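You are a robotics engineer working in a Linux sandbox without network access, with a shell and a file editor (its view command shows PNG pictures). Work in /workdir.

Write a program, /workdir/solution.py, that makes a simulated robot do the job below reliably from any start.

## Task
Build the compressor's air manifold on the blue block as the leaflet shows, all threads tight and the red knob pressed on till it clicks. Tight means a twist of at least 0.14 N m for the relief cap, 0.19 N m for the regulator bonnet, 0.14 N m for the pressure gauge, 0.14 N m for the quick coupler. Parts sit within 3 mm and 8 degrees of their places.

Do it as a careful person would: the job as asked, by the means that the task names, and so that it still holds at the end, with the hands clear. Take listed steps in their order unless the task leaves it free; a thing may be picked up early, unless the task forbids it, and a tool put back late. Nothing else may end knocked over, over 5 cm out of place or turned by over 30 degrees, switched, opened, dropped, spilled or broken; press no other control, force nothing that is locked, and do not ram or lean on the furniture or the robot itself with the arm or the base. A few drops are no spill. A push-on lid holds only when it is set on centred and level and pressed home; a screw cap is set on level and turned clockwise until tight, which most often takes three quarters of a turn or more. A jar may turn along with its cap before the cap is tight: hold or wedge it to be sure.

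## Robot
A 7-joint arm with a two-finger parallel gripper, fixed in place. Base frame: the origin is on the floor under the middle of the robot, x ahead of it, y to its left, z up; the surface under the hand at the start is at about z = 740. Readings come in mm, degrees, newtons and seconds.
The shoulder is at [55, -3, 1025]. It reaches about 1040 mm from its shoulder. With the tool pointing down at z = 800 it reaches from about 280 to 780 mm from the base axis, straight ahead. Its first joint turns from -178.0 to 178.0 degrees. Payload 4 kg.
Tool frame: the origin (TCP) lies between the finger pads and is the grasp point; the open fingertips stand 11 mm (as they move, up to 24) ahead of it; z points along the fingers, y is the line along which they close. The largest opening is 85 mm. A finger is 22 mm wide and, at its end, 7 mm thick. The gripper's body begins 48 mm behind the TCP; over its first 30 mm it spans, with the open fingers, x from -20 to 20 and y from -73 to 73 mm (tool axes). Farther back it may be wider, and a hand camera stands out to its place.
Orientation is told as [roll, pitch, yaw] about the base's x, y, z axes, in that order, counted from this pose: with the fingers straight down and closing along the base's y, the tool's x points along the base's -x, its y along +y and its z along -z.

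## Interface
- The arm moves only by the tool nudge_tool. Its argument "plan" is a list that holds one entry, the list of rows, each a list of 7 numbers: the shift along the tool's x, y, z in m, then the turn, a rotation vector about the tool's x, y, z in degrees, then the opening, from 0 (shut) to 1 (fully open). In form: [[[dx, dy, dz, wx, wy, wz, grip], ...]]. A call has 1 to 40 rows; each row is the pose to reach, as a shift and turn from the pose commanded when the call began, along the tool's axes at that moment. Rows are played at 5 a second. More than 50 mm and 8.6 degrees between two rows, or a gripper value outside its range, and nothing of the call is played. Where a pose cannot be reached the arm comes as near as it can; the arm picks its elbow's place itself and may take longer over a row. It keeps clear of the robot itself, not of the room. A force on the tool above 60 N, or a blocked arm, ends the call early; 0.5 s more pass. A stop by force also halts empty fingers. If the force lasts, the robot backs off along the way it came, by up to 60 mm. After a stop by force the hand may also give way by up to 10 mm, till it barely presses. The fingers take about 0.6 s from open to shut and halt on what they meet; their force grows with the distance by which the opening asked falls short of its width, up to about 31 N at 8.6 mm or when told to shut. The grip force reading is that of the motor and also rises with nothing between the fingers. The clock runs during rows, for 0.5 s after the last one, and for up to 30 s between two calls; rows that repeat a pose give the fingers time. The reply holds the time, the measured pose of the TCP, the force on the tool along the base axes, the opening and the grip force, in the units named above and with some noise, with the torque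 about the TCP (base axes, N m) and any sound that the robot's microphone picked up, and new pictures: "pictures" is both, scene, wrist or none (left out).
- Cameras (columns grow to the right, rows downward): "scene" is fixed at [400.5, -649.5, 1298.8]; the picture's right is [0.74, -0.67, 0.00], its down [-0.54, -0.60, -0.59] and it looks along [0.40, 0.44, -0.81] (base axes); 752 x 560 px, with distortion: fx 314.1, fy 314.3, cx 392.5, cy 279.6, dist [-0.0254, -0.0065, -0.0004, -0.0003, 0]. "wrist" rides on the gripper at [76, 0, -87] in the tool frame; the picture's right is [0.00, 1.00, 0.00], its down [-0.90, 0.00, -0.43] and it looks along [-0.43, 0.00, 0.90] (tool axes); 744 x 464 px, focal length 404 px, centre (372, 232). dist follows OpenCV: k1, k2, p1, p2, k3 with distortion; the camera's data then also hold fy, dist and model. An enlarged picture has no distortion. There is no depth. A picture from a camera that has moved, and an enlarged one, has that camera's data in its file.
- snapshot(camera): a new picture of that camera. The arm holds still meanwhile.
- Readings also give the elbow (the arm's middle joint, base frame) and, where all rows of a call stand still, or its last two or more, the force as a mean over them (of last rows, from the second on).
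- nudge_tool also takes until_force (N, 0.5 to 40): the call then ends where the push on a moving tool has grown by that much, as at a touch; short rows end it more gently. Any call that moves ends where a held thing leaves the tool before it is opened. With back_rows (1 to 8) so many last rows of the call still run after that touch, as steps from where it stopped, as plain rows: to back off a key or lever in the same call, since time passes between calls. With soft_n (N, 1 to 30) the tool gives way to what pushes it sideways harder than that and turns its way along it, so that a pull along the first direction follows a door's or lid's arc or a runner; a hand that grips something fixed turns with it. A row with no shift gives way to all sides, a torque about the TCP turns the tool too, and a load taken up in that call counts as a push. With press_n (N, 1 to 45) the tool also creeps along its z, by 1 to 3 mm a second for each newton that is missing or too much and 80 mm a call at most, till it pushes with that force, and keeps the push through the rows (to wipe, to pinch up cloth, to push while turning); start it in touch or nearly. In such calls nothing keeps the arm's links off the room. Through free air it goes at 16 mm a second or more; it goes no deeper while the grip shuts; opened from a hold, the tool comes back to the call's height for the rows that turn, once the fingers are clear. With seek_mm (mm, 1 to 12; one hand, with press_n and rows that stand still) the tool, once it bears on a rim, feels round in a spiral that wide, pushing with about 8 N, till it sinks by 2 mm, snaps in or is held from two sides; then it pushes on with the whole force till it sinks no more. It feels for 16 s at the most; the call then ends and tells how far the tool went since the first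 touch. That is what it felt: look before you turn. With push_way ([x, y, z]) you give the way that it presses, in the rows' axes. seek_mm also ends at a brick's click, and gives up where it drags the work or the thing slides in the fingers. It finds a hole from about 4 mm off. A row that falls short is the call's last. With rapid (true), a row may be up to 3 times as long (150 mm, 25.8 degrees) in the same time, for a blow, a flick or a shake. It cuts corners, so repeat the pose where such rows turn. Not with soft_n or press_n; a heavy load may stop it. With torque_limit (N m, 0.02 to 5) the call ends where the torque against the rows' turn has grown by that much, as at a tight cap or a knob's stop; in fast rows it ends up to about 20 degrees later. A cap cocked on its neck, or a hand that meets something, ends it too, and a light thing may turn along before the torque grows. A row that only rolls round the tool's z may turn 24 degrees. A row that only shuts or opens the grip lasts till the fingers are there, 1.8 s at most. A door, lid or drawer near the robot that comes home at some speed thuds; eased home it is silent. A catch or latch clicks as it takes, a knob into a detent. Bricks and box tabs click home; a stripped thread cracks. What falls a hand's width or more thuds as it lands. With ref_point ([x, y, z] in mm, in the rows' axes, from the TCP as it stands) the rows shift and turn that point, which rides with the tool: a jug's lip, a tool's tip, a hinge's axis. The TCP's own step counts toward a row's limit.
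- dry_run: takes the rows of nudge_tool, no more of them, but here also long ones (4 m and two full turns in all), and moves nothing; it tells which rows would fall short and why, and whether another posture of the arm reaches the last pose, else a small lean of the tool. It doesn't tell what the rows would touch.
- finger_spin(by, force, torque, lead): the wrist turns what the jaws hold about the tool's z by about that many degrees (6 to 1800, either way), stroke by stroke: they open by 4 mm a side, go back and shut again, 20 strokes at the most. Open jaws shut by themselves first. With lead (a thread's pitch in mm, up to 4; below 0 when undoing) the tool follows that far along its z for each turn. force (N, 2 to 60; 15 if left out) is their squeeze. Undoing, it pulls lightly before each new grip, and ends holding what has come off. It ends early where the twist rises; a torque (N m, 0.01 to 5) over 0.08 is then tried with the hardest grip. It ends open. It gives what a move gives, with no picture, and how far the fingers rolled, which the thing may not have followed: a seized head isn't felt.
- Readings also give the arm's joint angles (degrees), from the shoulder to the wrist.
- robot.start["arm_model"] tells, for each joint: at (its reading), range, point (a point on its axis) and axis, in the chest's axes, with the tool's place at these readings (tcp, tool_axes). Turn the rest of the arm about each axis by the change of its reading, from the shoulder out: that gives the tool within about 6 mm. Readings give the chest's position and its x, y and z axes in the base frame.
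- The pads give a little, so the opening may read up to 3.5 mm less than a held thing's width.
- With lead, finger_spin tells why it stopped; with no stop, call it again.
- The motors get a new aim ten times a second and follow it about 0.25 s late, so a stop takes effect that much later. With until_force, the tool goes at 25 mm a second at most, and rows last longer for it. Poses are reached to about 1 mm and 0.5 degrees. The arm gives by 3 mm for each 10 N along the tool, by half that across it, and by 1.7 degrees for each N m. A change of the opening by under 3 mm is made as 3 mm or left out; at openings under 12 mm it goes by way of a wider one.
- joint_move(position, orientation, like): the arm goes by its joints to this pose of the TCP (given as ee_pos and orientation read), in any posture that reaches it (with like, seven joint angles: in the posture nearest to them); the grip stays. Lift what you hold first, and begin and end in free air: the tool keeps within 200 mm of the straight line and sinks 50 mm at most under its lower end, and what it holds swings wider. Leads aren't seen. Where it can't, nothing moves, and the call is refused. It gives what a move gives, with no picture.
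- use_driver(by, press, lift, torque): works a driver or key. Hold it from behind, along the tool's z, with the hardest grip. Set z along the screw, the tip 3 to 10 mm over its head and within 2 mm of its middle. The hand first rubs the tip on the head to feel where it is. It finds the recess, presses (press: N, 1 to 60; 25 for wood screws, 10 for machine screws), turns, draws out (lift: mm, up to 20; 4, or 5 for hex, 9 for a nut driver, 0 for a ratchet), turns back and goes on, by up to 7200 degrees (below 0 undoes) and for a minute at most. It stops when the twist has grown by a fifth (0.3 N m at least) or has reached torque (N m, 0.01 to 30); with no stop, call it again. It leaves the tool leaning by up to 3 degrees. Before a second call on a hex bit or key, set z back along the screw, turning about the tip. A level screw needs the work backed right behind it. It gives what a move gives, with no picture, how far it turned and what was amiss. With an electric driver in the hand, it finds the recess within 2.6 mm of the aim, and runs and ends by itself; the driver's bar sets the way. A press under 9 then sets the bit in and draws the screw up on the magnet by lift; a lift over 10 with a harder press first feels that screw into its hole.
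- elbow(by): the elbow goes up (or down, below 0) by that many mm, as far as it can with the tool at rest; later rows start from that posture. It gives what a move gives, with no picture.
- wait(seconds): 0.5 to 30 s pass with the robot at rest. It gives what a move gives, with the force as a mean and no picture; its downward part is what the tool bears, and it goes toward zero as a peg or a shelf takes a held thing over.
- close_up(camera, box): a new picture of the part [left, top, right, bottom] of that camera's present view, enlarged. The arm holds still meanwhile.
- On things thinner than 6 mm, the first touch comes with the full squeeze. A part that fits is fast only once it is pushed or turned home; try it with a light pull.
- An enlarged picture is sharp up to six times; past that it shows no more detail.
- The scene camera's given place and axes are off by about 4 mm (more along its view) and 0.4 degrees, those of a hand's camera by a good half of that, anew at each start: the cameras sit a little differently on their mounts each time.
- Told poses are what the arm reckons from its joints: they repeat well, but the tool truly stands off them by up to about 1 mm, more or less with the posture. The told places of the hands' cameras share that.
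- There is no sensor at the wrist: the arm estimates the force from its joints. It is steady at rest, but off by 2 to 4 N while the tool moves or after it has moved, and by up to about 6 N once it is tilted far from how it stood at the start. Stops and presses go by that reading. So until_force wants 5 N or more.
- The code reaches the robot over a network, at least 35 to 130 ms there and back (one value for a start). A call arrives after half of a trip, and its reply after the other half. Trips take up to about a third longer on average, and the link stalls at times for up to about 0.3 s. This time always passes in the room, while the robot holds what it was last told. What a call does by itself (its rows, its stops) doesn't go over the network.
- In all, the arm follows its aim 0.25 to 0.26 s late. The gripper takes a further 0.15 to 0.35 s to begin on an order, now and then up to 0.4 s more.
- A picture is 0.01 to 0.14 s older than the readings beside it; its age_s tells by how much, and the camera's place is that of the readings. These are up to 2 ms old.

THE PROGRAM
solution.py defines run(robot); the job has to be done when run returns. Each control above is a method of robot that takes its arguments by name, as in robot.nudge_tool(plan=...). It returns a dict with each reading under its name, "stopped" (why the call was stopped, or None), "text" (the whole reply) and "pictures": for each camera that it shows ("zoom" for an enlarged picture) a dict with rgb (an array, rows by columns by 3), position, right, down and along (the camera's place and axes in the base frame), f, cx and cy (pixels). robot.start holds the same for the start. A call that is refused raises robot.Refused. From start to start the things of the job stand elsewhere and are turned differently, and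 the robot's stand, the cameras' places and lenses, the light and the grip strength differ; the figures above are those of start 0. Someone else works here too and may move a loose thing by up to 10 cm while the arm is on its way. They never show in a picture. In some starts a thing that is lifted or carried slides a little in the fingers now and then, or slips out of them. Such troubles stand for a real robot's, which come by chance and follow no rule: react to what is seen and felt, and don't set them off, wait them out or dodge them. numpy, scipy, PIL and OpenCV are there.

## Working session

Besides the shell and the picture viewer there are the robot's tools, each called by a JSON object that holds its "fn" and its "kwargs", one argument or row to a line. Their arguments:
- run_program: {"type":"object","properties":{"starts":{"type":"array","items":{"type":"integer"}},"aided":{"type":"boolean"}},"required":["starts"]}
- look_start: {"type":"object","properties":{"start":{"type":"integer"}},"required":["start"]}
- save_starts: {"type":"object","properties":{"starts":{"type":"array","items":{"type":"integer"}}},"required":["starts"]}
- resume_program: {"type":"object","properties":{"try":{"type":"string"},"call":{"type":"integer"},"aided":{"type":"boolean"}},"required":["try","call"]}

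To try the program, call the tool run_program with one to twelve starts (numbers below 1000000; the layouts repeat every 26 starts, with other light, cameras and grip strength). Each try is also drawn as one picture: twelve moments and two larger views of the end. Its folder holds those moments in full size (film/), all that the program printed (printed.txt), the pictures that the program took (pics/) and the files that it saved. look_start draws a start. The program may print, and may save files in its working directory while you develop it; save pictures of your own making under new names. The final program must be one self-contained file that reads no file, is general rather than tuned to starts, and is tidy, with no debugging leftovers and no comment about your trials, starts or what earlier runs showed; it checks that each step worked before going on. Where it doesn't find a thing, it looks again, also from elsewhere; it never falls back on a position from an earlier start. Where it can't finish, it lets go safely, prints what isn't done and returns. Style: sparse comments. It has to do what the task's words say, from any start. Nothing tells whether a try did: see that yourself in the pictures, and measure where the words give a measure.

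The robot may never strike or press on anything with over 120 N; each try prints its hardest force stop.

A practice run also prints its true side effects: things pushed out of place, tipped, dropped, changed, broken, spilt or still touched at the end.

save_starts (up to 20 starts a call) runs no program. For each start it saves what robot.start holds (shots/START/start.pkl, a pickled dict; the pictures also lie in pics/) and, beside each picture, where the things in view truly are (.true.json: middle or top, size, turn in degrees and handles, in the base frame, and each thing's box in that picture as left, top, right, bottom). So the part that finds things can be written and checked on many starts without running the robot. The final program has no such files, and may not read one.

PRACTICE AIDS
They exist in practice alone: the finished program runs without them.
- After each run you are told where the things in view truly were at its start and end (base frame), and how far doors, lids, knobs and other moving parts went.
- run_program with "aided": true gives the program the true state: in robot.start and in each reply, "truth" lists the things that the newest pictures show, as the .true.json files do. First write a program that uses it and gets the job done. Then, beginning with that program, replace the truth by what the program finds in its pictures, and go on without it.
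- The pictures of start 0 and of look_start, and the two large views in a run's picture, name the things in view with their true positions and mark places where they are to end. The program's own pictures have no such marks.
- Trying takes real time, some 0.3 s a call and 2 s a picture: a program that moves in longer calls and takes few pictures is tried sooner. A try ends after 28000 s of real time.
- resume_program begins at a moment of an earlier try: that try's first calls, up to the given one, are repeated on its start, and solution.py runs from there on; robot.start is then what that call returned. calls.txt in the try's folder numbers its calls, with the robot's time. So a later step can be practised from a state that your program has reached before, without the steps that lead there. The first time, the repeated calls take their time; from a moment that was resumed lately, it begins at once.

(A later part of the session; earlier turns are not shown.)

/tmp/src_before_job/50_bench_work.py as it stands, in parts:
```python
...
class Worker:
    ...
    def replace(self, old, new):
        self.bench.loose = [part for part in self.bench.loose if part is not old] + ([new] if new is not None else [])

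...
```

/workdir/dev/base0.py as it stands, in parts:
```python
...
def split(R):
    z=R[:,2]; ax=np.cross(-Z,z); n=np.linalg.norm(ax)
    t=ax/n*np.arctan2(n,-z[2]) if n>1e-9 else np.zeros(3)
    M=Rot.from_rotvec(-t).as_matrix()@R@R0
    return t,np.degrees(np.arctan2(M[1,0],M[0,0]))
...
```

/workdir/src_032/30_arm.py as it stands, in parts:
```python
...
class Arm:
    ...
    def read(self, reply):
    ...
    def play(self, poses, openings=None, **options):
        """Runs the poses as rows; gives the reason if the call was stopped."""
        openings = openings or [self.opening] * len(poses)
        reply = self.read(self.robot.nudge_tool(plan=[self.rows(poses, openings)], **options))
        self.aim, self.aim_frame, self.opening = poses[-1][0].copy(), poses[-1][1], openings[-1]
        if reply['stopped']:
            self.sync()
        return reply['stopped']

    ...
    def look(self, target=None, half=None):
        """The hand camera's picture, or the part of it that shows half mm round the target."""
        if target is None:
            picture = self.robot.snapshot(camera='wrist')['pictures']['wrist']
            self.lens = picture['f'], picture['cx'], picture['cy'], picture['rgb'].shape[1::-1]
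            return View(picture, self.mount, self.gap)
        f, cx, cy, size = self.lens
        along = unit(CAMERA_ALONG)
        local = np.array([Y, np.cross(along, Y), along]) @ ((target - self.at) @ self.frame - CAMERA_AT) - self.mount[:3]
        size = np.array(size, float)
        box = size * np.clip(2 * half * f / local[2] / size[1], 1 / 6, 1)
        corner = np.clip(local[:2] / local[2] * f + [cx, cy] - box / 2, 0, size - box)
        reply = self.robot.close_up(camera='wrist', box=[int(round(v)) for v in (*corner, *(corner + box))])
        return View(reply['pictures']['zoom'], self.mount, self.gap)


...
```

```bash
cd /workdir && cat src/00_head.py src/50_looking.py
```

```text
"""Builds the air manifold: finds the block and the parts with the hand camera, then fits them in the leaflet's order."""
from functools import lru_cache
from itertools import islice, product

import cv2
import numpy as np
from scipy import ndimage
from scipy.spatial import ConvexHull
from scipy.spatial.transform import Rotation

# Lengths are in mm, angles in degrees, forces in N, torques in N m.
X, Y, Z = np.eye(3)
TOOL_DOWN = np.diag([-1.0, 1.0, -1.0])
CAMERA_AT = np.array([76.0, 0.0, -87.0])
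CAMERA_ALONG = np.array([-0.43, 0.0, 0.903])
UPPER_ARM, FOREARM, WRIST = 420.8, 314.3, 309.5
TABLE_GUESS = 740.0

BLOCK_HALF = np.array([152.5, 30.0])
BLOCK_HEIGHT = 36.0
RIM_HEIGHT = 14.0
# Ports: place along the block, height and radius of the mouth's edge.
PORTS = {
    'outer': (-127.5, 0.0, 7.97),
    'inner': (-77.6, 0.0, 7.97),
    'gauge': (-17.6, 0.0, 6.28),
    'regulator': (58.4, RIM_HEIGHT, 19.65),
    'relief': (124.8, RIM_HEIGHT, 7.78),
}
TABLE, BRASS, RED, BLACK, WHITE, STEEL, COIL, WOOD, BLUE, KNOWN = range(10)


class Trouble(Exception):
    pass


def unit(v):
    v = np.asarray(v, float)
    return v / np.maximum(np.linalg.norm(v, axis=-1, keepdims=True), 1e-12)


def norm(v):
    return np.linalg.norm(v, axis=-1)


def rotation(vector):
    return Rotation.from_rotvec(np.array(vector, float), degrees=True).as_matrix()


def rotation_vector(matrix):
    return Rotation.from_matrix(matrix).as_rotvec(degrees=True)


def angle_between(a, b):
    return np.degrees(np.arccos(np.clip((unit(a) * unit(b)).sum(-1), -1, 1)))


def wrap(angle):
    return (angle + 180) % 360 - 180


def dot(a, b):
    return (a * b).sum(-1)


def over(value, limit):
    return np.maximum(value - limit, 0)


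def heading(yaw):
    yaw = np.radians(yaw)
    return np.stack([np.cos(yaw), np.sin(yaw), np.zeros_like(yaw)], -1)


def yaw_of(v):
    return np.degrees(np.arctan2(v[..., 1], v[..., 0]))


def frame_along(z, near_x=None):
    z = unit(z)
    if near_x is None or norm(np.cross(z, near_x)) < 1e-6:
        near_x = X if abs(z[0]) < 0.9 else Y
    x = unit(near_x - z * (z @ near_x))
    return np.column_stack([x, np.cross(z, x), z])


def tool_frame(yaw, pitch=0.0):
    return rotation(Z * yaw) @ TOOL_DOWN @ rotation(Y * pitch)


def lattice(*axes):
    return np.stack(np.meshgrid(*axes, indexing='ij'), -1).reshape(-1, len(axes))


def span(low, high, step):
    return np.linspace(low, high, max(2, int(np.ceil(abs(high - low) / step)) + 1))



# ---------------------------------------------------------------- looking

class Watcher:
    """Moves the hand camera about and keeps the picture of the bench up to date."""

    def __init__(self, robot):
        self.robot, self.arm = robot, Arm(robot)
        self.bench, self.held = None, None
        self.mistakes, self.last_seen = [], {}
        self.dice = np.random.default_rng(0)

    def go(self, at, frame):
        arm = self.arm
        for last_try in (False, False, True):
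            if arm.flipped or last_try:
                self.unwind(self.bench.block.place([0, 170, 230]))
            arm.sync()
            if arm.follow(route(self.bench, arm, at, frame, self.held)):
                raise Trouble('the arm was stopped on its way')
            if arm.off(at, frame) < 4 and (last_try or not arm.flipped):
                return
            self.lift_elbow(0)
        raise Trouble('a pose is out of reach')

    def unwind(self, at):
        """Goes up and across to this place, high over the table, and takes the arm's usual posture there."""
        arm = self.arm
        arm.sync()
        arm.follow([(arm.aim * [1, 1, 0] + Z * at[2], arm.aim_frame), (at, arm.aim_frame)])
        bearing = float(yaw_of(at - arm.shoulder))
        orientation = Rotation.from_matrix(tool_frame(bearing + 180) @ TOOL_DOWN).as_euler('xyz', degrees=True)
        usual = [bearing, 20, 0, 90, 0, 70, 0]
        try:
            arm.read(self.robot.joint_move(position=at.tolist(), orientation=orientation.tolist(), like=usual))
        except self.robot.Refused:
            self.lift_elbow(0)
        self.note('unwind', joints=arm.joints.round(), at=arm.at - at)

    def fly(self, at, frame):
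        """Goes straight to a pose high over the table."""
        arm = self.arm
        arm.sync()
        poses = arm.swing((arm.aim, arm.aim_frame), (at, frame), arm.joints[6])
        arm.follow(poses + poses[-1:])

    def lift_elbow(self, beyond=25):
        if abs(self.arm.joints[2]) > beyond:
            self.arm.read(self.robot.elbow(by=150))

    def locate_block(self):
        """A first guess of the block from the scene camera, or else from the hand's."""
        arm = self.arm
        views, bearings = [View(self.robot.start['pictures']['scene'])], list(range(-90, 91, 30))
        arm.look()
        arm.move(arm.aim * [1, 1, 0] + Z * 1060)
        if abs(wrap(arm.joints[0] - yaw_of(arm.at))) > 90 or arm.flipped:
            self.unwind(arm.aim)
        self.lift_elbow(10)
        while True:
            for view in views:
                block = spot_block(view)
                if block is not None:
                    return fit_block(block, [view], np.zeros(6), (10, 6, 4, 3), slack=(30, 30, 0.01, 10))[0]
            if not bearings:
                raise Trouble('the block is nowhere to be seen')
            bearing = bearings.pop(0)
            self.fly(heading(bearing) * 500 + Z * 1100, tool_frame(bearing + 180, 25))
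            views = [View(self.robot.snapshot(camera='scene')['pictures']['scene']), arm.look()]

    def stations(self, block):
        """Spots on the table to look at, along the block's near side and back along its far side."""
        side = 1 if block.local(self.arm.at)[0] > 0 else -1
        return [block.place([x * side * np.sign(y), y, -BLOCK_HEIGHT]) for y in (100, -130) for x in (300, 100, -100, -300)]

    def survey(self):
        """Finds the block, the hand camera's error and all that stands round the block."""
        arm, block = self.arm, self.locate_block()
        views, close = [], []
        for spot, pitch in zip(self.stations(block), np.repeat((25, 31), 4)):
            self.fly(*camera_pose(spot, 390, tool_frame(block.yaw + 90, pitch)))
            views.append(arm.look())
        block = search_block(block, views)
        side = np.sign(block.local(arm.at)[0])
        for x, yaw, pitch in ((70, 170, 10), (-70, 90, -5), (-70, 0, 25), (70, 10, -10)):
            target = block.place(X * x * side)
            self.fly(*camera_pose(target, 270, tool_frame(block.yaw + yaw, pitch)))
            close.append(arm.look(target, 75))
        block, mount, agree = calibrate(block, views, close)
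        self.note('block', agree=agree)
        if agree < 0.3:
            raise Trouble('the block does not look as it should')
        arm.mount, self.bench = mount, Bench(block, views)
        add_parts(KINDS, self.spots(), self.bench, views)
        self.bench.map_others(self.bench.things())

    def spots(self):
        return self.bench.block.place(lattice(span(-450, 450, 3), span(-320, 300, 3), (0,)))

    def viewpoint(self, part, avoid=None, distances=(270, 320)):
        """A pose from which the hand camera sees all of the part from close by, not from near avoid."""
        arm, bench = self.arm, self.bench
        options = [camera_pose(part.middle, distance, tool_frame(yaw, pitch))
                   for yaw in range(0, 360, 20) for pitch in (0, 12, 25, 37, 48) for distance in distances]
        ats, frames = (np.array(column) for column in zip(*options))
        eyes = ats + frames @ CAMERA_AT
        cost = arm.strain(ats, frames) + norm(eyes - part.middle) / 150 + abs(angle_between(eyes - part.middle, Z) - 22) / 25
        cost += angle_between(frames[..., 0] * [1, 1, 0], arm.frame[:, 0] * [1, 1, 0]) / 150
        if avoid is not None:
            cost += over(35, angle_between(eyes - part.middle, avoid - part.middle)) / 8
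        outline = np.vstack(part.clouds(-1.0))
        for index in np.argsort(cost)[:40]:
            cost[index] += 6 * bench.hidden(eyes[index], outline, [part]).mean() - 100
        for index in np.argsort(cost):
            if clearance(bench, ats[index], frames[index], 85) > 12:
                return ats[index], frames[index]
        raise Trouble(f'there is no place to look at the {part.kind.name} from')

    def look_from(self, pose):
        self.lift_elbow()
        self.go(*pose)
        if self.arm.opening < 85:
            self.arm.grip(85)

    def missing(self):
        kinds = list(KINDS)
        for part in self.bench.loose + self.bench.fitted:
            kinds.remove(part.kind)
        return kinds

    def lose(self, part):
        self.last_seen[part.kind] = part.middle
        self.bench.loose = [other for other in self.bench.loose if other is not part]

    def take_stock(self, views, sure=None):
        """Strikes off the parts that are no longer in their places and looks for all that are missing."""
        bench = self.bench
        for part in bench.loose:
            outline = np.vstack(part.clouds(-1.0))
            clear = [view for view in views if view.lookup(view.project(outline))[2].mean() > 0.9
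                     and bench.hidden(view.at, outline, [part]).mean() < 0.3]
            if clear and part is not sure:
                share = judge(part, NO_SHIFT, clear, [bench.unexplained(view, [part]) for view in clear])[0][0]
                if share < 0.15 and refine(part, bench, clear, part)[1] < 0.35:
                    self.lose(part)
        if self.missing():
            spots = self.spots()
            spots = spots[np.any([view.lookup(view.project(spots))[2] for view in views], 0)]
            add_parts(self.missing(), spots, bench, views, self.mistakes)

    def search(self, kind):
        """Looks round the place where the part was last seen, then over the whole bench, each time from elsewhere."""
        bench = self.bench
        rounds = [[self.last_seen[kind]] * 2] * (kind in self.last_seen) + [self.stations(bench.block)]
        for spots in rounds:
            views = []
            for spot in spots:
                target = Part.standing(kind, (spot + self.dice.uniform(-50, 50, 3)) * [1, 1, 0] + Z * bench.table)
                self.look_from(self.viewpoint(target, views[-1].at if views else None, (340, 380)))
                views.append(self.arm.look())
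            self.take_stock(views)
            if any(part.kind is kind for part in bench.loose):
                return
        self.mistakes.clear()

    def inspect(self, part):
        """Looks at the part from close by, from a second side if in doubt; gives it as found, if it is there."""
        arm, bench = self.arm, self.bench
        views, found = [], part
        for enough in (1.5, 0.8):
            self.look_from(self.viewpoint(part, views[0].at if views else None))
            views.append(arm.look(found.middle, part.reach + 24))
            found, score, agree = recognise(part, bench, views)
            if score > enough or score < 0.5:
                break
        self.lose(part)
        if score > 0.8 and agree > 0.45:
            bench.loose.append(found)
            if bench.to_others(found.core).min() < 2:
                bench.map_others([found])
        else:
            self.mistakes.append((part, 35 if score > 0.8 else 8))
            found = None
        self.take_stock([arm.look()], found)
        return found

    def next_of(self, kind):
        """The loose part of this kind that is nearest to standing in the open."""
        return min((part for part in self.bench.loose if part.kind is kind), default=None,
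                   key=lambda part: 2 * part.tilt + norm(part.middle - self.bench.block.place(Y * 150)))

    def find(self, kind):
        """A loose part of this kind, freshly seen from close by."""
        for _ in range(6):
            part = self.next_of(kind)
            found = self.search(kind) if part is None else self.inspect(part)
            if found is not None:
                return found
        raise Trouble(f'the {kind.name} is nowhere to be seen')
```

```bash
cd /workdir && cat src/60_handling.py src/15_parts.py
```

```text
# ---------------------------------------------------------------- handling parts

class Handler(Watcher):
    """Takes parts up, turns them over and sets them down."""

    def __init__(self, robot):
        super().__init__(robot)
        self.grasp = None

    def stages(self, part):
        """Two free spots, well apart, on the table between the robot and the block, the better first."""
        bench = self.bench
        local = lattice(span(-210, 210, 30), (130, 150, 170), (-BLOCK_HEIGHT,))
        spots = bench.block.place(local)
        room = np.full(len(spots), 150.0)
        for other in bench.loose:
            if other is not part:
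                room = np.minimum(room, norm((spots - other.middle) * [1, 1, 0]) - other.reach)
        spots = spots[np.argsort(abs(local[:, 0]) / 5 + abs(local[:, 1] - 150) / 2 - room)]
        return spots[0], spots[norm(spots - spots[0]) > 85][0]

    def plan(self, part, choices, targets, most=np.inf):
        """The best grasp, target and frame of the tool at the target."""
        for count, grasp in enumerate(grasps(part, choices, self.bench, self.arm)):
            if count > 40 or grasp.cost > most:
                return None
            for target in targets:
                frame = placing(grasp, target, self.bench, self.arm, [part])
                if frame is not None:
                    return grasp, target, frame

    def plan_staging(self, part, choosy=True):
        """A move that stands the part up in the open, or else lays it down there, or else brings it there on its head."""
        kind, spots, block = part.kind, self.stages(part), self.bench.block
        tilt = kind.tilts[0]

        def lying(drops, turns):
            # With its top toward the middle of the bench, a part leaves the hand most room to stand it up.
            return [Part.resting(kind, spot + Z * drop, lying_axis(tilt, block.yaw + turn + 180 * (block.local(spot)[0] > 0)))
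                    for drop in drops for spot in spots for turn in turns]

        standing = [Part.standing(kind, spot + Z * drop) for drop in (0, 1.5, 3) for spot in spots]
        inverted = [Part.resting(kind, spot, -Z) for spot in spots if part.tilt > 170 and norm(spot - part.middle) > 40]
        plan = self.plan(part, top_grasps(part), standing[:2]) if part.tilt < 10 else None
        return (plan or self.plan(part, side_grasps(part, 0), standing, 6.5 if choosy else np.inf)
                or self.plan(part, side_grasps(part, tilt), lying([0], [0]))
                or self.plan(part, side_grasps(part, tilt), lying([0], [180]))
                or self.plan(part, end_grasps(part), lying([0], [0, 180]))
                or self.plan(part, side_grasps(part, tilt, shortest=7), lying([0, 3.5, 7], [0, 180]))
                or inverted and self.plan(part, side_grasps(part, 180), inverted))

    def grip(self, part, grasp):
        """Goes down round the part and shuts the fingers; gives the part as it was last seen."""
        arm, bench, name = self.arm, self.bench, part.kind.name
        above = grasp.at + Z * grasp.hover
        if clearance(bench, above + span(0, 60, 20)[:, None] * Z, grasp.frame, 85, [part]).min() < 3:
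            arm.grip(grasp.opening)
        self.go(above, grasp.frame)
        arm.settle(above, grasp.frame)
        view = arm.look(part.middle, part.reach + 10)
        seen, agree = refine(part, bench, [view], part, (2, 1.5, 1, 0.7, 0.5))
        share = judge(seen, NO_SHIFT, [view], [bench.unexplained(view, [part])])[0][0]
        self.note('hover', share=share, agree=agree, part=part, seen=seen, view=view)
        if agree < 0.35 or agree + share < 0.5 or norm(seen.middle - part.middle) > 4:
            raise Trouble(f'the {name} is not where it was')
        at, frame = grasp.follow(seen)
        arm.play([(at + Z * grasp.hover, frame)] * 3, [grasp.opening] * 3)
        if arm.move(at + Z * 4, frame, step=6, until_force=8):
            arm.failed.append(grasp)
            raise Trouble(f'the fingers met something at the {name}')
        arm.settle(at + Z * 4, frame)
        arm.move(at, frame, step=2, rest=1, until_force=8)
        arm.grip(0)
        return seen

    def pick(self, part, grasp):
        """Takes the part and lifts it a little."""
        arm, seen = self.arm, self.grip(part, grasp)
        if abs(arm.gap - grasp.width + 0.5) > 3:
            arm.failed.append(grasp)
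            raise Trouble(f'the grip on the {part.kind.name} is wrong')
        held = seen.seen_from(arm.at, arm.frame)
        axis = held.axis * [1, 0, 1] if abs(held.axis[1]) < 0.7 else Y * held.axis[1]
        self.held, self.grasp = Part(part.kind, held.middle * [1, 0, 1], axis), grasp
        self.lose(part)
        arm.move(arm.aim + Z * 20, step=7, rest=1)
        self.check_hold()

    def note(self, *a, **k):
        pass

    def carried(self):
        return self.held.carried_to(self.arm.at, self.arm.frame)

    def holding(self):
        return self.held is not None and self.arm.gap > 3.5

    def check_hold(self):
        if not self.holding():
            raise Trouble(f'the {self.held.kind.name} slipped out')

    def look_at_held(self):
        """Corrects the held part's place in the hand, where it may have slid down or tipped."""
        arm, part = self.arm, self.carried()
        self.check_hold()
        view = arm.look(part.middle, part.reach + 15)
        colours = [view.colours(self.bench.shade)]
        across = np.cross(arm.frame[:, 1], -Z)
        axes = frame_along(np.cross(across, arm.frame[:, 1]), across)
        pads = arm.at + arm.frame[:, 2] * (tip_ahead(arm.gap) - 5)
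        # Only a tall part shows enough of itself to tell a shift along the pads from one down them.
        aside, doubt = (2.0, 0.3) if part.kind.length > 45 else (0.1 + 2 * norm(arm.frame[:2, 2]), 1.2)

        def best(tips, tipping):
            fits = []
            for slid, tip in lattice((0, 3, 6, 10), tips):
                seen, agree = fit_part(part.moved(axes[:, 2] * slid, axes[:, 1] * tip, pads), [view], (3, 2, 1.5, 1, 0.7, 0.5),
                                       (aside, 0.7, 2, 0.2, tipping, 0.2), axes, pivot=pads)
                fits.append((seen, agree + judge(seen, NO_SHIFT, [view], colours)[0][0] - norm(seen.middle - part.middle) / 50))
            return max(fits, key=lambda fit: fit[1])

        (seen, score), (tipped, tipped_score) = best((0,), 0.05), best((0, -10, 10), 4)
        shift = (seen.middle - part.middle) @ axes
        seen = part.moved(axes @ (shift - np.clip(shift, (-doubt, 0, -1.2), (doubt, 0, 1.2))))
        if angle_between(tipped.axis, part.axis) > 4 and tipped_score > score + 0.3:
            seen = tipped
        self.note('held', view=view, part=part, seen=seen, shift=shift, tipped=tipped, scores=(score, tipped_score))
        self.held = seen.seen_from(arm.at, arm.frame)

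    def pose_for(self, target, frame):
        """The tool's pose, as near this frame as may be, that puts the held part on the target."""
        frame = turn_onto(frame @ self.held.axis, target.axis) @ frame
        return target.middle - frame @ self.held.middle, frame

    def release(self, opening, rise=HOVER):
        arm = self.arm
        self.held = None
        arm.grip(opening)
        arm.move(arm.aim + Z * rise, step=9, rest=1)

    def set_down(self, target, frame):
        arm = self.arm
        at, frame = self.pose_for(target, frame)
        self.go(at + Z * 18, frame)
        self.look_at_held()
        at, frame = self.pose_for(target, frame)
        arm.settle(at + Z * 15, frame)
        arm.move(at + Z * 4, step=3, until_force=8) or arm.move(at - Z * 1.5, step=0.8, rest=1, until_force=5)
        self.check_hold()
        self.bench.loose.append(Part.resting(target.kind, target.middle * [1, 1, 0] + Z * self.bench.table, target.axis))
        self.release(self.grasp.opening, self.grasp.hover)

    def carry(self, part, choosy=True):
        """Brings the part nearer to standing in the open; whether there was a way to."""
        plan = self.plan_staging(part, choosy)
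        if plan:
            self.pick(part, plan[0])
            self.set_down(*plan[1:])
        return bool(plan)

    def drag(self, part):
        """Slides the part away from what hems it in; whether there was a way to."""
        arm = self.arm
        for grasp in islice(grasps(part, pinches(part), self.bench, arm), 30):
            way = drag_way(part, grasp, self.bench)
            if way is not None:
                self.grip(part, grasp)
                start = arm.at
                arm.move(arm.aim + way + Z, step=3, rest=1, until_force=10)
                self.note('drag', way=way, width=grasp.width, gap=arm.gap, went=arm.at - start)
                self.lose(part)
                self.bench.loose.append(part.moved((arm.at - start) * [1, 1, 0]))
                self.release(grasp.opening, grasp.hover)
                return True
        return False

    def in_the_way(self, part):
        """The loose parts round this one, the nearest first, and whether it could be taken without them."""
        bench = self.bench
        loose, near = bench.loose, [other for other in bench.loose if other is not part and norm(other.middle - part.middle) < 130]
        bench.loose = [other for other in loose if other not in near]
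        to_blame = bool(near and self.plan_staging(part))
        bench.loose = loose
        return sorted(near, key=lambda other: other.distance(part.core).min()), to_blame

    def stage(self, part, choosy=True):
        """Carries the part into the open; if it is hemmed in, takes a neighbour away or drags it free."""
        if self.carry(part, choosy):
            return
        neighbours, to_blame = self.in_the_way(part)
        if not to_blame and self.drag(part):
            return
        for other in neighbours:
            other = other in self.bench.loose and self.inspect(other)
            if other and (self.carry(other) or self.drag(other)):
                return
        if not (part in self.bench.loose and self.drag(part)):
            raise Trouble(f'there is no way to take the {part.kind.name}')

    def free_hand(self):
        """After a trouble: sets down what the hand still holds and lifts the hand clear."""
        arm = self.arm
        if self.holding():
            part = self.carried()
            axis = Z if part.tilt < 45 else lying_axis(part.kind.tilts[0], yaw_of(part.axis))
            try:
                arm.move(arm.at + Z * 20, step=7)
                return self.set_down(Part.resting(part.kind, self.stages(None)[0], axis), arm.frame)
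            except Trouble:
                if self.holding():
                    arm.move(arm.aim * [1, 1, 0] + Z * self.bench.table, step=2, until_force=6)
        if self.held is not None:
            self.last_seen[self.held.kind] = self.carried().middle
        self.release(max(arm.opening, min(85.0, arm.gap + 8)))


# ---------------------------------------------------------------- the parts

class Kind:
    """A turned shape, the way up that it is fitted, from the foot: each step's top, radius and colour.

    hold is the step to grip, tips the height at which the fingers end when it is fitted, tilts the ways it can lie.
    """

    def __init__(self, name, steps, hold=0, tips=0.0, tilts=(90.0,), bevel=0.3):
        self.name, self.hold, self.tips, self.tilts, self.bevel = name, hold, tips, tilts, bevel
        self.tops, self.radii, self.colours = (np.array(column) for column in zip(*steps))
        self.bottoms = np.append(0.0, self.tops[:-1])
        self.length, self.radius, self.width = self.tops[-1], self.radii.max(), 2 * self.radii[hold]
        self.reach = np.hypot(self.length / 2, self.radius)

    def rest_height(self, axis):
        """Height of the middle over the surface that the part rests on."""
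        ends = np.stack([self.bottoms, self.tops]) - self.length / 2
        return (self.radii * np.sqrt(max(0.0, 1 - axis[2] ** 2)) - ends * axis[2]).max()


POPPET = Kind('relief poppet', [(2.7, 6.3, BLACK), (18.2, 6.1, RED), (26, 3.65, RED)], hold=1, tips=10)
SMALL_SPRING = Kind('small spring', [(24, 6.1, COIL)], hold=0, tips=11)
CAP = Kind('relief cap', [(18, 14.15, BRASS), (50, 11.75, BRASS)], hold=0, tips=5, tilts=(94.2,))
PIN = Kind('valve pin', [(17, 5.0, BRASS), (20.4, 8.45, BLACK), (30.4, 8.45, BRASS), (31, 8.0, BRASS)], hold=2, tips=19)
PISTON = Kind('regulator piston', [(23.5, 18.05, WHITE), (32, 6.85, WHITE)], hold=0, tips=11, tilts=(90, 144.2))
LARGE_SPRING = Kind('large spring', [(32, 10.55, BRASS)], hold=0, tips=15, bevel=0.7)
BONNET = Kind('regulator bonnet', [(28.4, 26.3, BLACK), (33.4, 25.6, BLACK), (63.1, 16.0, BLACK), (75, 5, STEEL)],
              hold=2, tips=42, tilts=(107.7, 90))
KNOB = Kind('regulator knob', [(21, 19.2, RED), (23.7, 19.1, RED), (25, 18.15, RED)], hold=0, tips=7)
GAUGE = Kind('pressure gauge', [(10, 4.9, BRASS), (17.6, 7.5, BRASS), (39.2, 20.9, STEEL), (40, 20.35, STEEL)],
             hold=2, tips=21, tilts=(90, 48.2))
COUPLER = Kind('quick coupler', [(10, 6.3, BRASS), (19.8, 10.75, BRASS), (25.9, 9.55, BRASS), (48, 12.65, STEEL)], hold=3, tips=28)
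KINDS = (POPPET, SMALL_SPRING, CAP, PIN, PISTON, LARGE_SPRING, BONNET, KNOB, GAUGE, COUPLER, COUPLER)
SPRINGS = (SMALL_SPRING, LARGE_SPRING)


class Part:
    def __init__(self, kind, middle, axis):
        self.kind, self.middle, self.axis = kind, np.array(middle, float), unit(axis)
        self.reach = kind.reach

    @classmethod
    def standing(cls, kind, foot):
        return cls(kind, foot + Z * kind.length / 2, Z)

    @classmethod
    def resting(cls, kind, spot, axis):
        return cls(kind, spot + Z * kind.rest_height(axis), axis)

    def at(self, height):
        return self.middle + self.axis * (height - self.kind.length / 2)

    @property
    def foot(self):
        return self.at(0.0)

    @property
    def core(self):
        return self.at(span(2, self.kind.length - 2, 3)[:, None])

    @property
    def tilt(self):
        return angle_between(self.axis, Z)

    def seen_from(self, at, frame):
        return Part(self.kind, (self.middle - at) @ frame, self.axis @ frame)

    def carried_to(self, at, frame):
        return Part(self.kind, at + frame @ self.middle, frame @ self.axis)

    def moved(self, shift, turn=np.zeros(3), pivot=None):
        pivot = self.middle if pivot is None else pivot
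        return self.seen_from(pivot, np.eye(3)).carried_to(pivot + shift, rotation(turn))

    def distance(self, points):
        shift = points - self.foot
        height = shift @ self.axis
        radius = np.sqrt(np.maximum((shift * shift).sum(-1) - height ** 2, 0))
        kind = self.kind
        out = radius[..., None] - kind.radii
        past = np.maximum(kind.bottoms - height[..., None], height[..., None] - kind.tops)
        return (np.hypot(np.maximum(out, 0), np.maximum(past, 0)) + np.minimum(np.maximum(out, past), 0)).min(-1)

    def pierce(self, eye, points, shrink=0.0):
        """Where the rays from the eye through the points (at 1) enter each step; infinite where they miss it."""
        frame, kind = frame_along(self.axis), self.kind
        start, rays = (eye - self.foot) @ frame, (points - eye) @ frame
        a = (rays[:, :2] ** 2).sum(1, keepdims=True) + 1e-9
        b = rays[:, :2] @ start[:2, None]
        root = b * b - a * (start[:2] @ start[:2] - (kind.radii - shrink) ** 2)
        wide = np.sqrt(np.maximum(root, 0))
        rise = np.where(abs(rays[:, 2:]) < 1e-9, 1e-9, rays[:, 2:])
        low, high = (kind.bottoms + shrink - start[2]) / rise, (kind.tops - shrink - start[2]) / rise
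        enter = np.maximum((-b - wide) / a, np.minimum(low, high))
        leave = np.minimum((-b + wide) / a, np.maximum(low, high))
        return np.where((root > 0) & (enter < leave), enter, np.inf)

    def hides(self, eye, points, shrink=0.3):
        return self.pierce(eye, points, shrink).min(1) < 1

    def clouds(self, grow=0.0):
        """Points on both rims of each step."""
        frame, kind = frame_along(self.axis), self.kind
        return [self.foot + np.vstack([circle(Z * z, radius + grow, 16)[0] for z in (bottom - grow, top + grow)]) @ frame.T
                for bottom, top, radius in zip(kind.bottoms, kind.tops, kind.radii)]

    def edges(self, eye):
        """Points and tangents on the outline and the rims that can be seen from the eye."""
        frame, kind = frame_along(self.axis, eye - self.middle), self.kind
        away, bevel = ((eye - self.foot) @ frame)[0], kind.bevel
        pieces = []
        for bottom, top, radius in zip(kind.bottoms, kind.tops, kind.radii):
            pieces += [circle(Z * z, radius - bevel, int(5 * radius)) for z in (bottom + bevel, top - bevel)]
            if away > 2 * radius:
                heights = span(bottom + 1, top - 1, 1.0)[:, None] * Z
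                for side in (-1, 1):
                    rim = radius * heading(side * np.degrees(np.arccos(radius / away)))
                    pieces.append((rim + heights, np.tile(Z, (len(heights), 1))))
        points, tangents = (np.vstack(p) @ frame.T for p in zip(*pieces))
        points = points + self.foot
        seen = self.pierce(eye, points, bevel + 0.03).min(1) > 1
        return points[seen], tangents[seen]


def fit_part(part, views, reaches, slack, frame=np.eye(3), hidden=None, pivot=None):
    """Fits a part to the edges; slack is how far it may shift along and turn about the frame's axes."""
    prior = np.diag(1 / np.array(slack, float) ** 2)
    moved, pivot = np.zeros(6), part.middle if pivot is None else pivot
    for reach in reaches:
        rows = []
        for view in views:
            points, tangents = part.edges(view.at)
            seen = view.lookup(view.project(points))[2]
            if hidden is not None:
                seen &= ~hidden(view.at, points)
            if seen.sum() > 5:
                offset, strength, gradient = view.find_edges(points[seen], tangents[seen], reach)
                turn = np.radians(np.cross(points[seen] - pivot, gradient))
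                weight = strength / (strength + 4) * min(1.0, view.scale(part.middle) / 3)
                rows.append(np.column_stack([gradient @ frame, turn @ frame, offset, weight, strength]))
        if not rows:
            return part, 0.0
        rows = np.vstack(rows)
        step = robust_solve(rows[:, :6], rows[:, 6], rows[:, 7], reach, prior, -moved)
        moved += step
        part, pivot = part.moved(frame @ step[:3], frame @ step[3:], pivot), pivot + frame @ step[:3]
    agree = (abs(rows[:, 6] - rows[:, :6] @ step) < 0.45) & (rows[:, 8] > 3)
    return part, agree.mean()
```

```bash
cd /workdir && sed -n 60,330p runs/033_start126/calls.txt | awk '{printf "%s:%s:%s  ", $1,$2,$4} END {print ""}' | sed 's/nudge_tool/n/g; s/close_up/Z/g; s/snapshot/S/g'
```

```text
60:113.5:n  61:115.1:n  62:115.2:Z  63:115.9:S  64:119.4:n  65:120.4:n  66:121.4:n  67:122.4:n  68:122.5:Z  69:124.7:n  70:126.5:n  71:127.5:n  72:128.5:n  73:129.5:n  74:130.6:n  75:132.2:n  76:133.6:n  77:135.8:n  78:136.8:n  79:137.8:n  80:138.8:n  81:138.9:Z  82:139.1:Z  83:141.6:n  84:142.6:n  85:143.6:n  86:144.7:n  87:147.9:n  88:149.9:n  89:150.9:n  90:152.2:n  91:153.8:n  92:153.9:Z  93:157.9:n  94:159.7:n  95:159.8:Z  96:160.4:S  97:165.7:n  98:166.5:n  99:167.5:n  100:168.5:n  101:169.4:n  102:169.5:Z  103:170.8:n  104:172.7:n  105:173.8:n  106:174.8:n  107:175.8:n  108:177.0:n  109:178.4:n  110:179.8:n  111:184.5:n  112:184.6:Z  113:186.0:n  114:187.0:n  115:188.0:n  116:189.4:n  117:191.6:n  118:192.9:n  119:194.5:n  120:196.8:n  121:198.6:n  122:198.6:Z  123:199.4:S  124:204.7:n  125:207.3:n  126:208.3:n  127:209.3:n  128:210.3:n  129:210.3:Z  130:211.7:n  131:213.5:n  132:214.5:n  133:215.5:n  134:216.4:n  135:217.6:n  136:219.0:n  137:220.4:n  138:225.1:n  139:225.3:Z  140:226.6:n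  141:227.6:n  142:228.6:n  143:230.0:n  144:232.2:n  145:233.6:n  146:235.2:n  147:237.5:elbow  148:241.1:n  149:242.9:n  150:243.0:Z  151:243.8:S  152:246.4:n  153:247.4:n  154:248.4:n  155:249.4:n  156:249.5:Z  157:251.4:n  158:253.8:n  159:254.8:n  160:255.8:n  161:256.8:n  162:257.9:n  163:259.3:n  164:260.7:n  165:265.5:n  166:267.9:n  167:268.9:n  168:269.8:n  169:270.8:n  170:270.9:Z  171:271.0:Z  172:272.5:n  173:273.5:n  174:278.1:n  175:279.7:n  176:281.7:n  177:282.6:n  178:284.0:n  179:286.0:n  180:287.0:n  181:288.2:n  182:288.3:Z  183:289.4:n  184:290.3:n  185:291.3:n  186:292.3:n  187:293.9:n  188:295.9:n  189:296.9:n  190:298.1:n  191:298.3:Z  192:299.4:n  193:300.4:n  194:301.4:n  195:302.4:n  196:304.4:n  197:306.4:n  198:307.3:n  199:308.5:n  200:308.6:Z  201:309.9:n  202:310.9:n  203:311.9:n  204:312.9:n  205:315.1:n  206:317.1:n  207:318.1:n  208:319.2:n  209:319.3:Z  210:320.5:n  211:321.4:n  212:322.6:n  213:323.6:n  214:324.9:n  215:326.9:n  216:327.9:n  217:329.3:n  218:331.3:n  219:332.3:n  220:333.5:n  221:333.6:Z  222:334.8:n  223:335.8:n  224:336.7:n  225:337.7:n  226:339.1:n  227:341.1:n  228:342.1:n  229:343.6:n  230:345.6:n  231:346.6:n  232:347.7:n  233:347.8:Z  234:349.1:n  235:350.1:n  236:351.1:n  237:352.1:n  238:353.9:n  239:355.9:n  240:356.9:n  241:358.1:n  242:358.1:Z  243:359.3:n  244:360.2:n  245:361.2:n  246:362.2:n  247:364.2:n  248:366.1:n  249:367.1:n  250:368.3:n  251:368.4:Z  252:369.5:n  253:370.5:n  254:371.5:n  255:372.5:n  256:374.0:n  257:376.0:n  258:377.0:n  259:378.2:n  260:379.4:n  261:382.0:n  262:382.1:Z  263:383.4:n  264:384.4:n  265:385.4:n  266:386.8:n  267:388.2:n  268:389.6:n  269:391.6:n  270:394.1:elbow  271:396.5:n  272:398.1:n  273:398.2:Z  274:401.1:n  275:401.2:Z  276:404.2:n  277:404.3:Z  278:406.9:n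  279:407.0:Z  280:410.7:n  281:410.8:S  282:414.0:n  283:414.1:S  284:418.6:n  285:418.6:S  286:420.9:n  287:421.0:S  288:423.2:n  289:423.3:S  290:426.4:n  291:426.5:S  292:429.2:n  293:429.3:S  294:431.3:n  295:431.4:S  296:434.1:n  297:434.1:S  298:436.7:n  299:436.8:S  300:443.8:elbow  301:447.0:n  302:447.1:S  303:450.6:n  304:450.7:S  305:453.4:elbow  306:455.6:n  307:455.7:S  308:457.8:n  309:457.9:S  310:459.8:n  311:459.8:S  312:463.3:n  313:463.4:S  314:467.9:n  315:468.0:S  316:471.6:elbow  317:473.8:n  318:474.1:S  319:477.2:n  320:477.3:S  321:481.1:n  322:481.1:S  323:489.7:n  324:489.7:S  325:492.0:n  326:492.1:S  327:495.9:n  328:495.9:S  329:498.0:n  330:498.1:S  
```

```bash
cd /workdir && ls runs/033_start126/pics | grep -E '^(0[5-9]|1|2[0-8])[0-9]*_.*png' | tr '\n' ' ' | cut -c1-1500; echo; cat dev/mont.py
```

```text
060_zoom.png 061_zoom.png 071_zoom.png 074_zoom.png 075_wrist.png 081_zoom.png 096_zoom.png 097_zoom.png 1000_wrist.png 1002_wrist.png 1004_wrist.png 1006_wrist.png 1008_wrist.png 1010_wrist.png 1012_wrist.png 1015_wrist.png 1018_wrist.png 1020_wrist.png 1022_wrist.png 1025_wrist.png 1028_wrist.png 1030_wrist.png 1032_wrist.png 1034_wrist.png 1037_wrist.png 1039_wrist.png 1042_wrist.png 1044_wrist.png 1047_wrist.png 1049_wrist.png 1052_wrist.png 1054_wrist.png 1056_wrist.png 1058_wrist.png 1061_wrist.png 1063_wrist.png 1066_wrist.png 1068_wrist.png 1070_wrist.png 1072_wrist.png 1074_wrist.png 1076_wrist.png 1078_wrist.png 1080_wrist.png 1082_wrist.png 1085_wrist.png 1087_wrist.png 1090_wrist.png 1093_wrist.png 1096_wrist.png 1098_wrist.png 109_zoom.png 1100_wrist.png 1102_wrist.png 1104_wrist.png 1106_wrist.png 1108_wrist.png 1111_wrist.png 1114_wrist.png 1117_wrist.png 1119_wrist.png 1121_wrist.png 1123_wrist.png 1125_wrist.png 1127_wrist.png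 1129_wrist.png 1132_wrist.png 1134_wrist.png 1137_wrist.png 113_zoom.png 1140_wrist.png 1142_wrist.png 1145_wrist.png 1147_wrist.png 1149_wrist.png 114_wrist.png 1152_wrist.png 1154_wrist.png 1157_wrist.png 1160_wrist.png 1163_wrist.png 1168_wrist.png 1170_wrist.png 1172_wrist.png 1174_wrist.png 1176_wrist.png 1178_wrist.png 1180_wrist.png 1183_wrist.png 1185_wrist.png 1188_wrist.png 1191_wrist.png 1193_wrist.png 1195_wrist.png 1198_wrist.png 1200_wrist.png 1202_wrist.png 1204_wrist.png 1206_wrist.png 1209_wrist.png 1211_wrist.png 1214_

import sys,glob
from PIL import Image
out,cols,scale=sys.argv[1],int(sys.argv[2]),float(sys.argv[3])
fs=sys.argv[4:]
ims=[Image.open(f).convert('RGB') for f in fs]
ims=[m.resize((int(m.width*scale),int(m.height*scale)),Image.LANCZOS) for m in ims]
W=max(m.width for m in ims);H=max(m.height for m in ims)
o=Image.new('RGB',(cols*W,((len(ims)+cols-1)//cols)*H))
for i,m in enumerate(ims): o.paste(m,((i%cols)*W,(i//cols)*H))
o.save(out)
```

```bash
cd /workdir && python3 - <<'E'
import glob,os,json
from PIL import Image, ImageDraw
fs=sorted(glob.glob('runs/033_start126/pics/*_zoom.png'), key=lambda f:int(os.path.basename(f).split('_')[0]))
print([os.path.basename(f).split('_')[0] for f in fs])
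print(open(fs[3].replace('png','json')).read()[:700])
sel=[f for f in fs if 60<=int(os.path.basename(f).split('_')[0])<=360][:30]
W=260;H=200
o=Image.new('RGB',(6*W,5*H))
for i,f in enumerate(sel):
    m=Image.open(f).convert('RGB'); m.thumbnail((W,H)); ImageDraw.Draw(m).text((3,3),os.path.basename(f)[:4],fill='yellow'); o.paste(m,((i%6)*W,(i//6)*H))
o.save('pics/a.png')
E
```

```text
['026', '028', '031', '033', '037', '044', '060', '061', '071', '074', '081', '096', '097', '109', '113', '121', '132', '144', '152', '163', '175', '182', '197', '198', '210', '220', '229', '239', '252', '265', '274', '284', '295', '307', '309', '312', '314', '515', '684', '688', '1526', '1532']
{"position": [628.8, -266.6, 997.6], "right": [-0.9852, -0.1715, 0.0012], "down": [-0.1385, 0.7996, 0.5845], "along": [-0.1012, 0.5756, -0.8115], "f": 834.9, "cx": 372.0, "cy": 234.1, "age_s": 0.037}
```

View /workdir/pics/a.png

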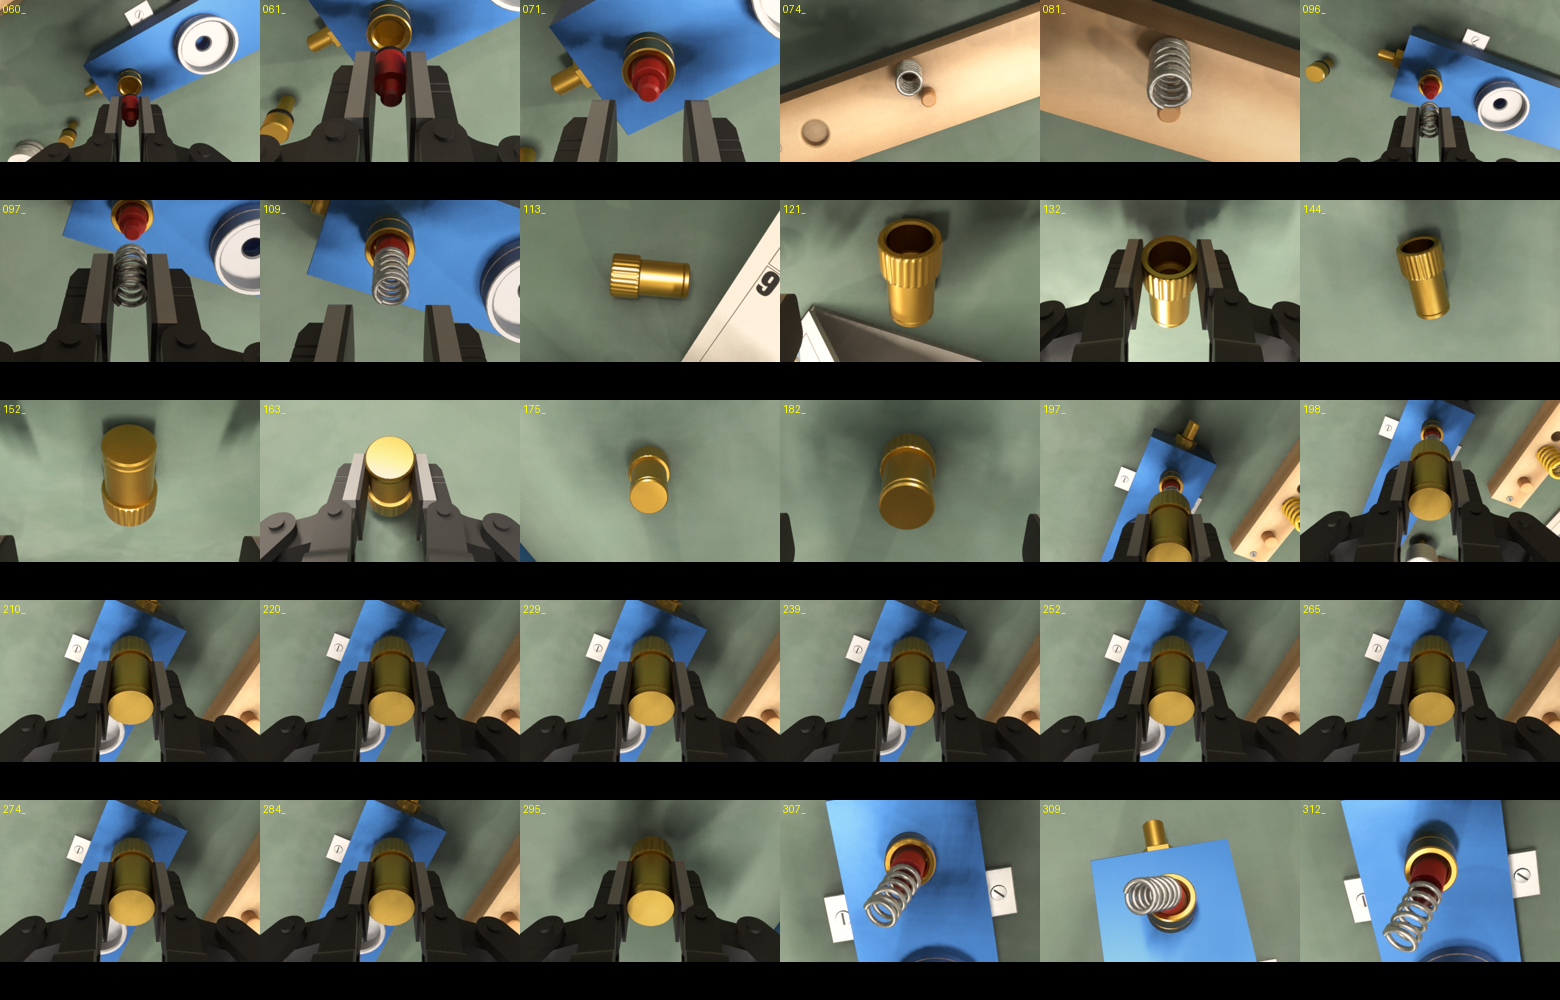

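```bash
cd /workdir && P=runs/033_start126/pics; python3 dev/mont.py pics/a.png 3 0.7 $P/071_zoom.png $P/109_zoom.png $P/197_zoom.png $P/198_zoom.png $P/210_zoom.png $P/132_zoom.png $P/307_zoom.png $P/309_zoom.png $P/314_zoom.png
```

```text
(no output)
```

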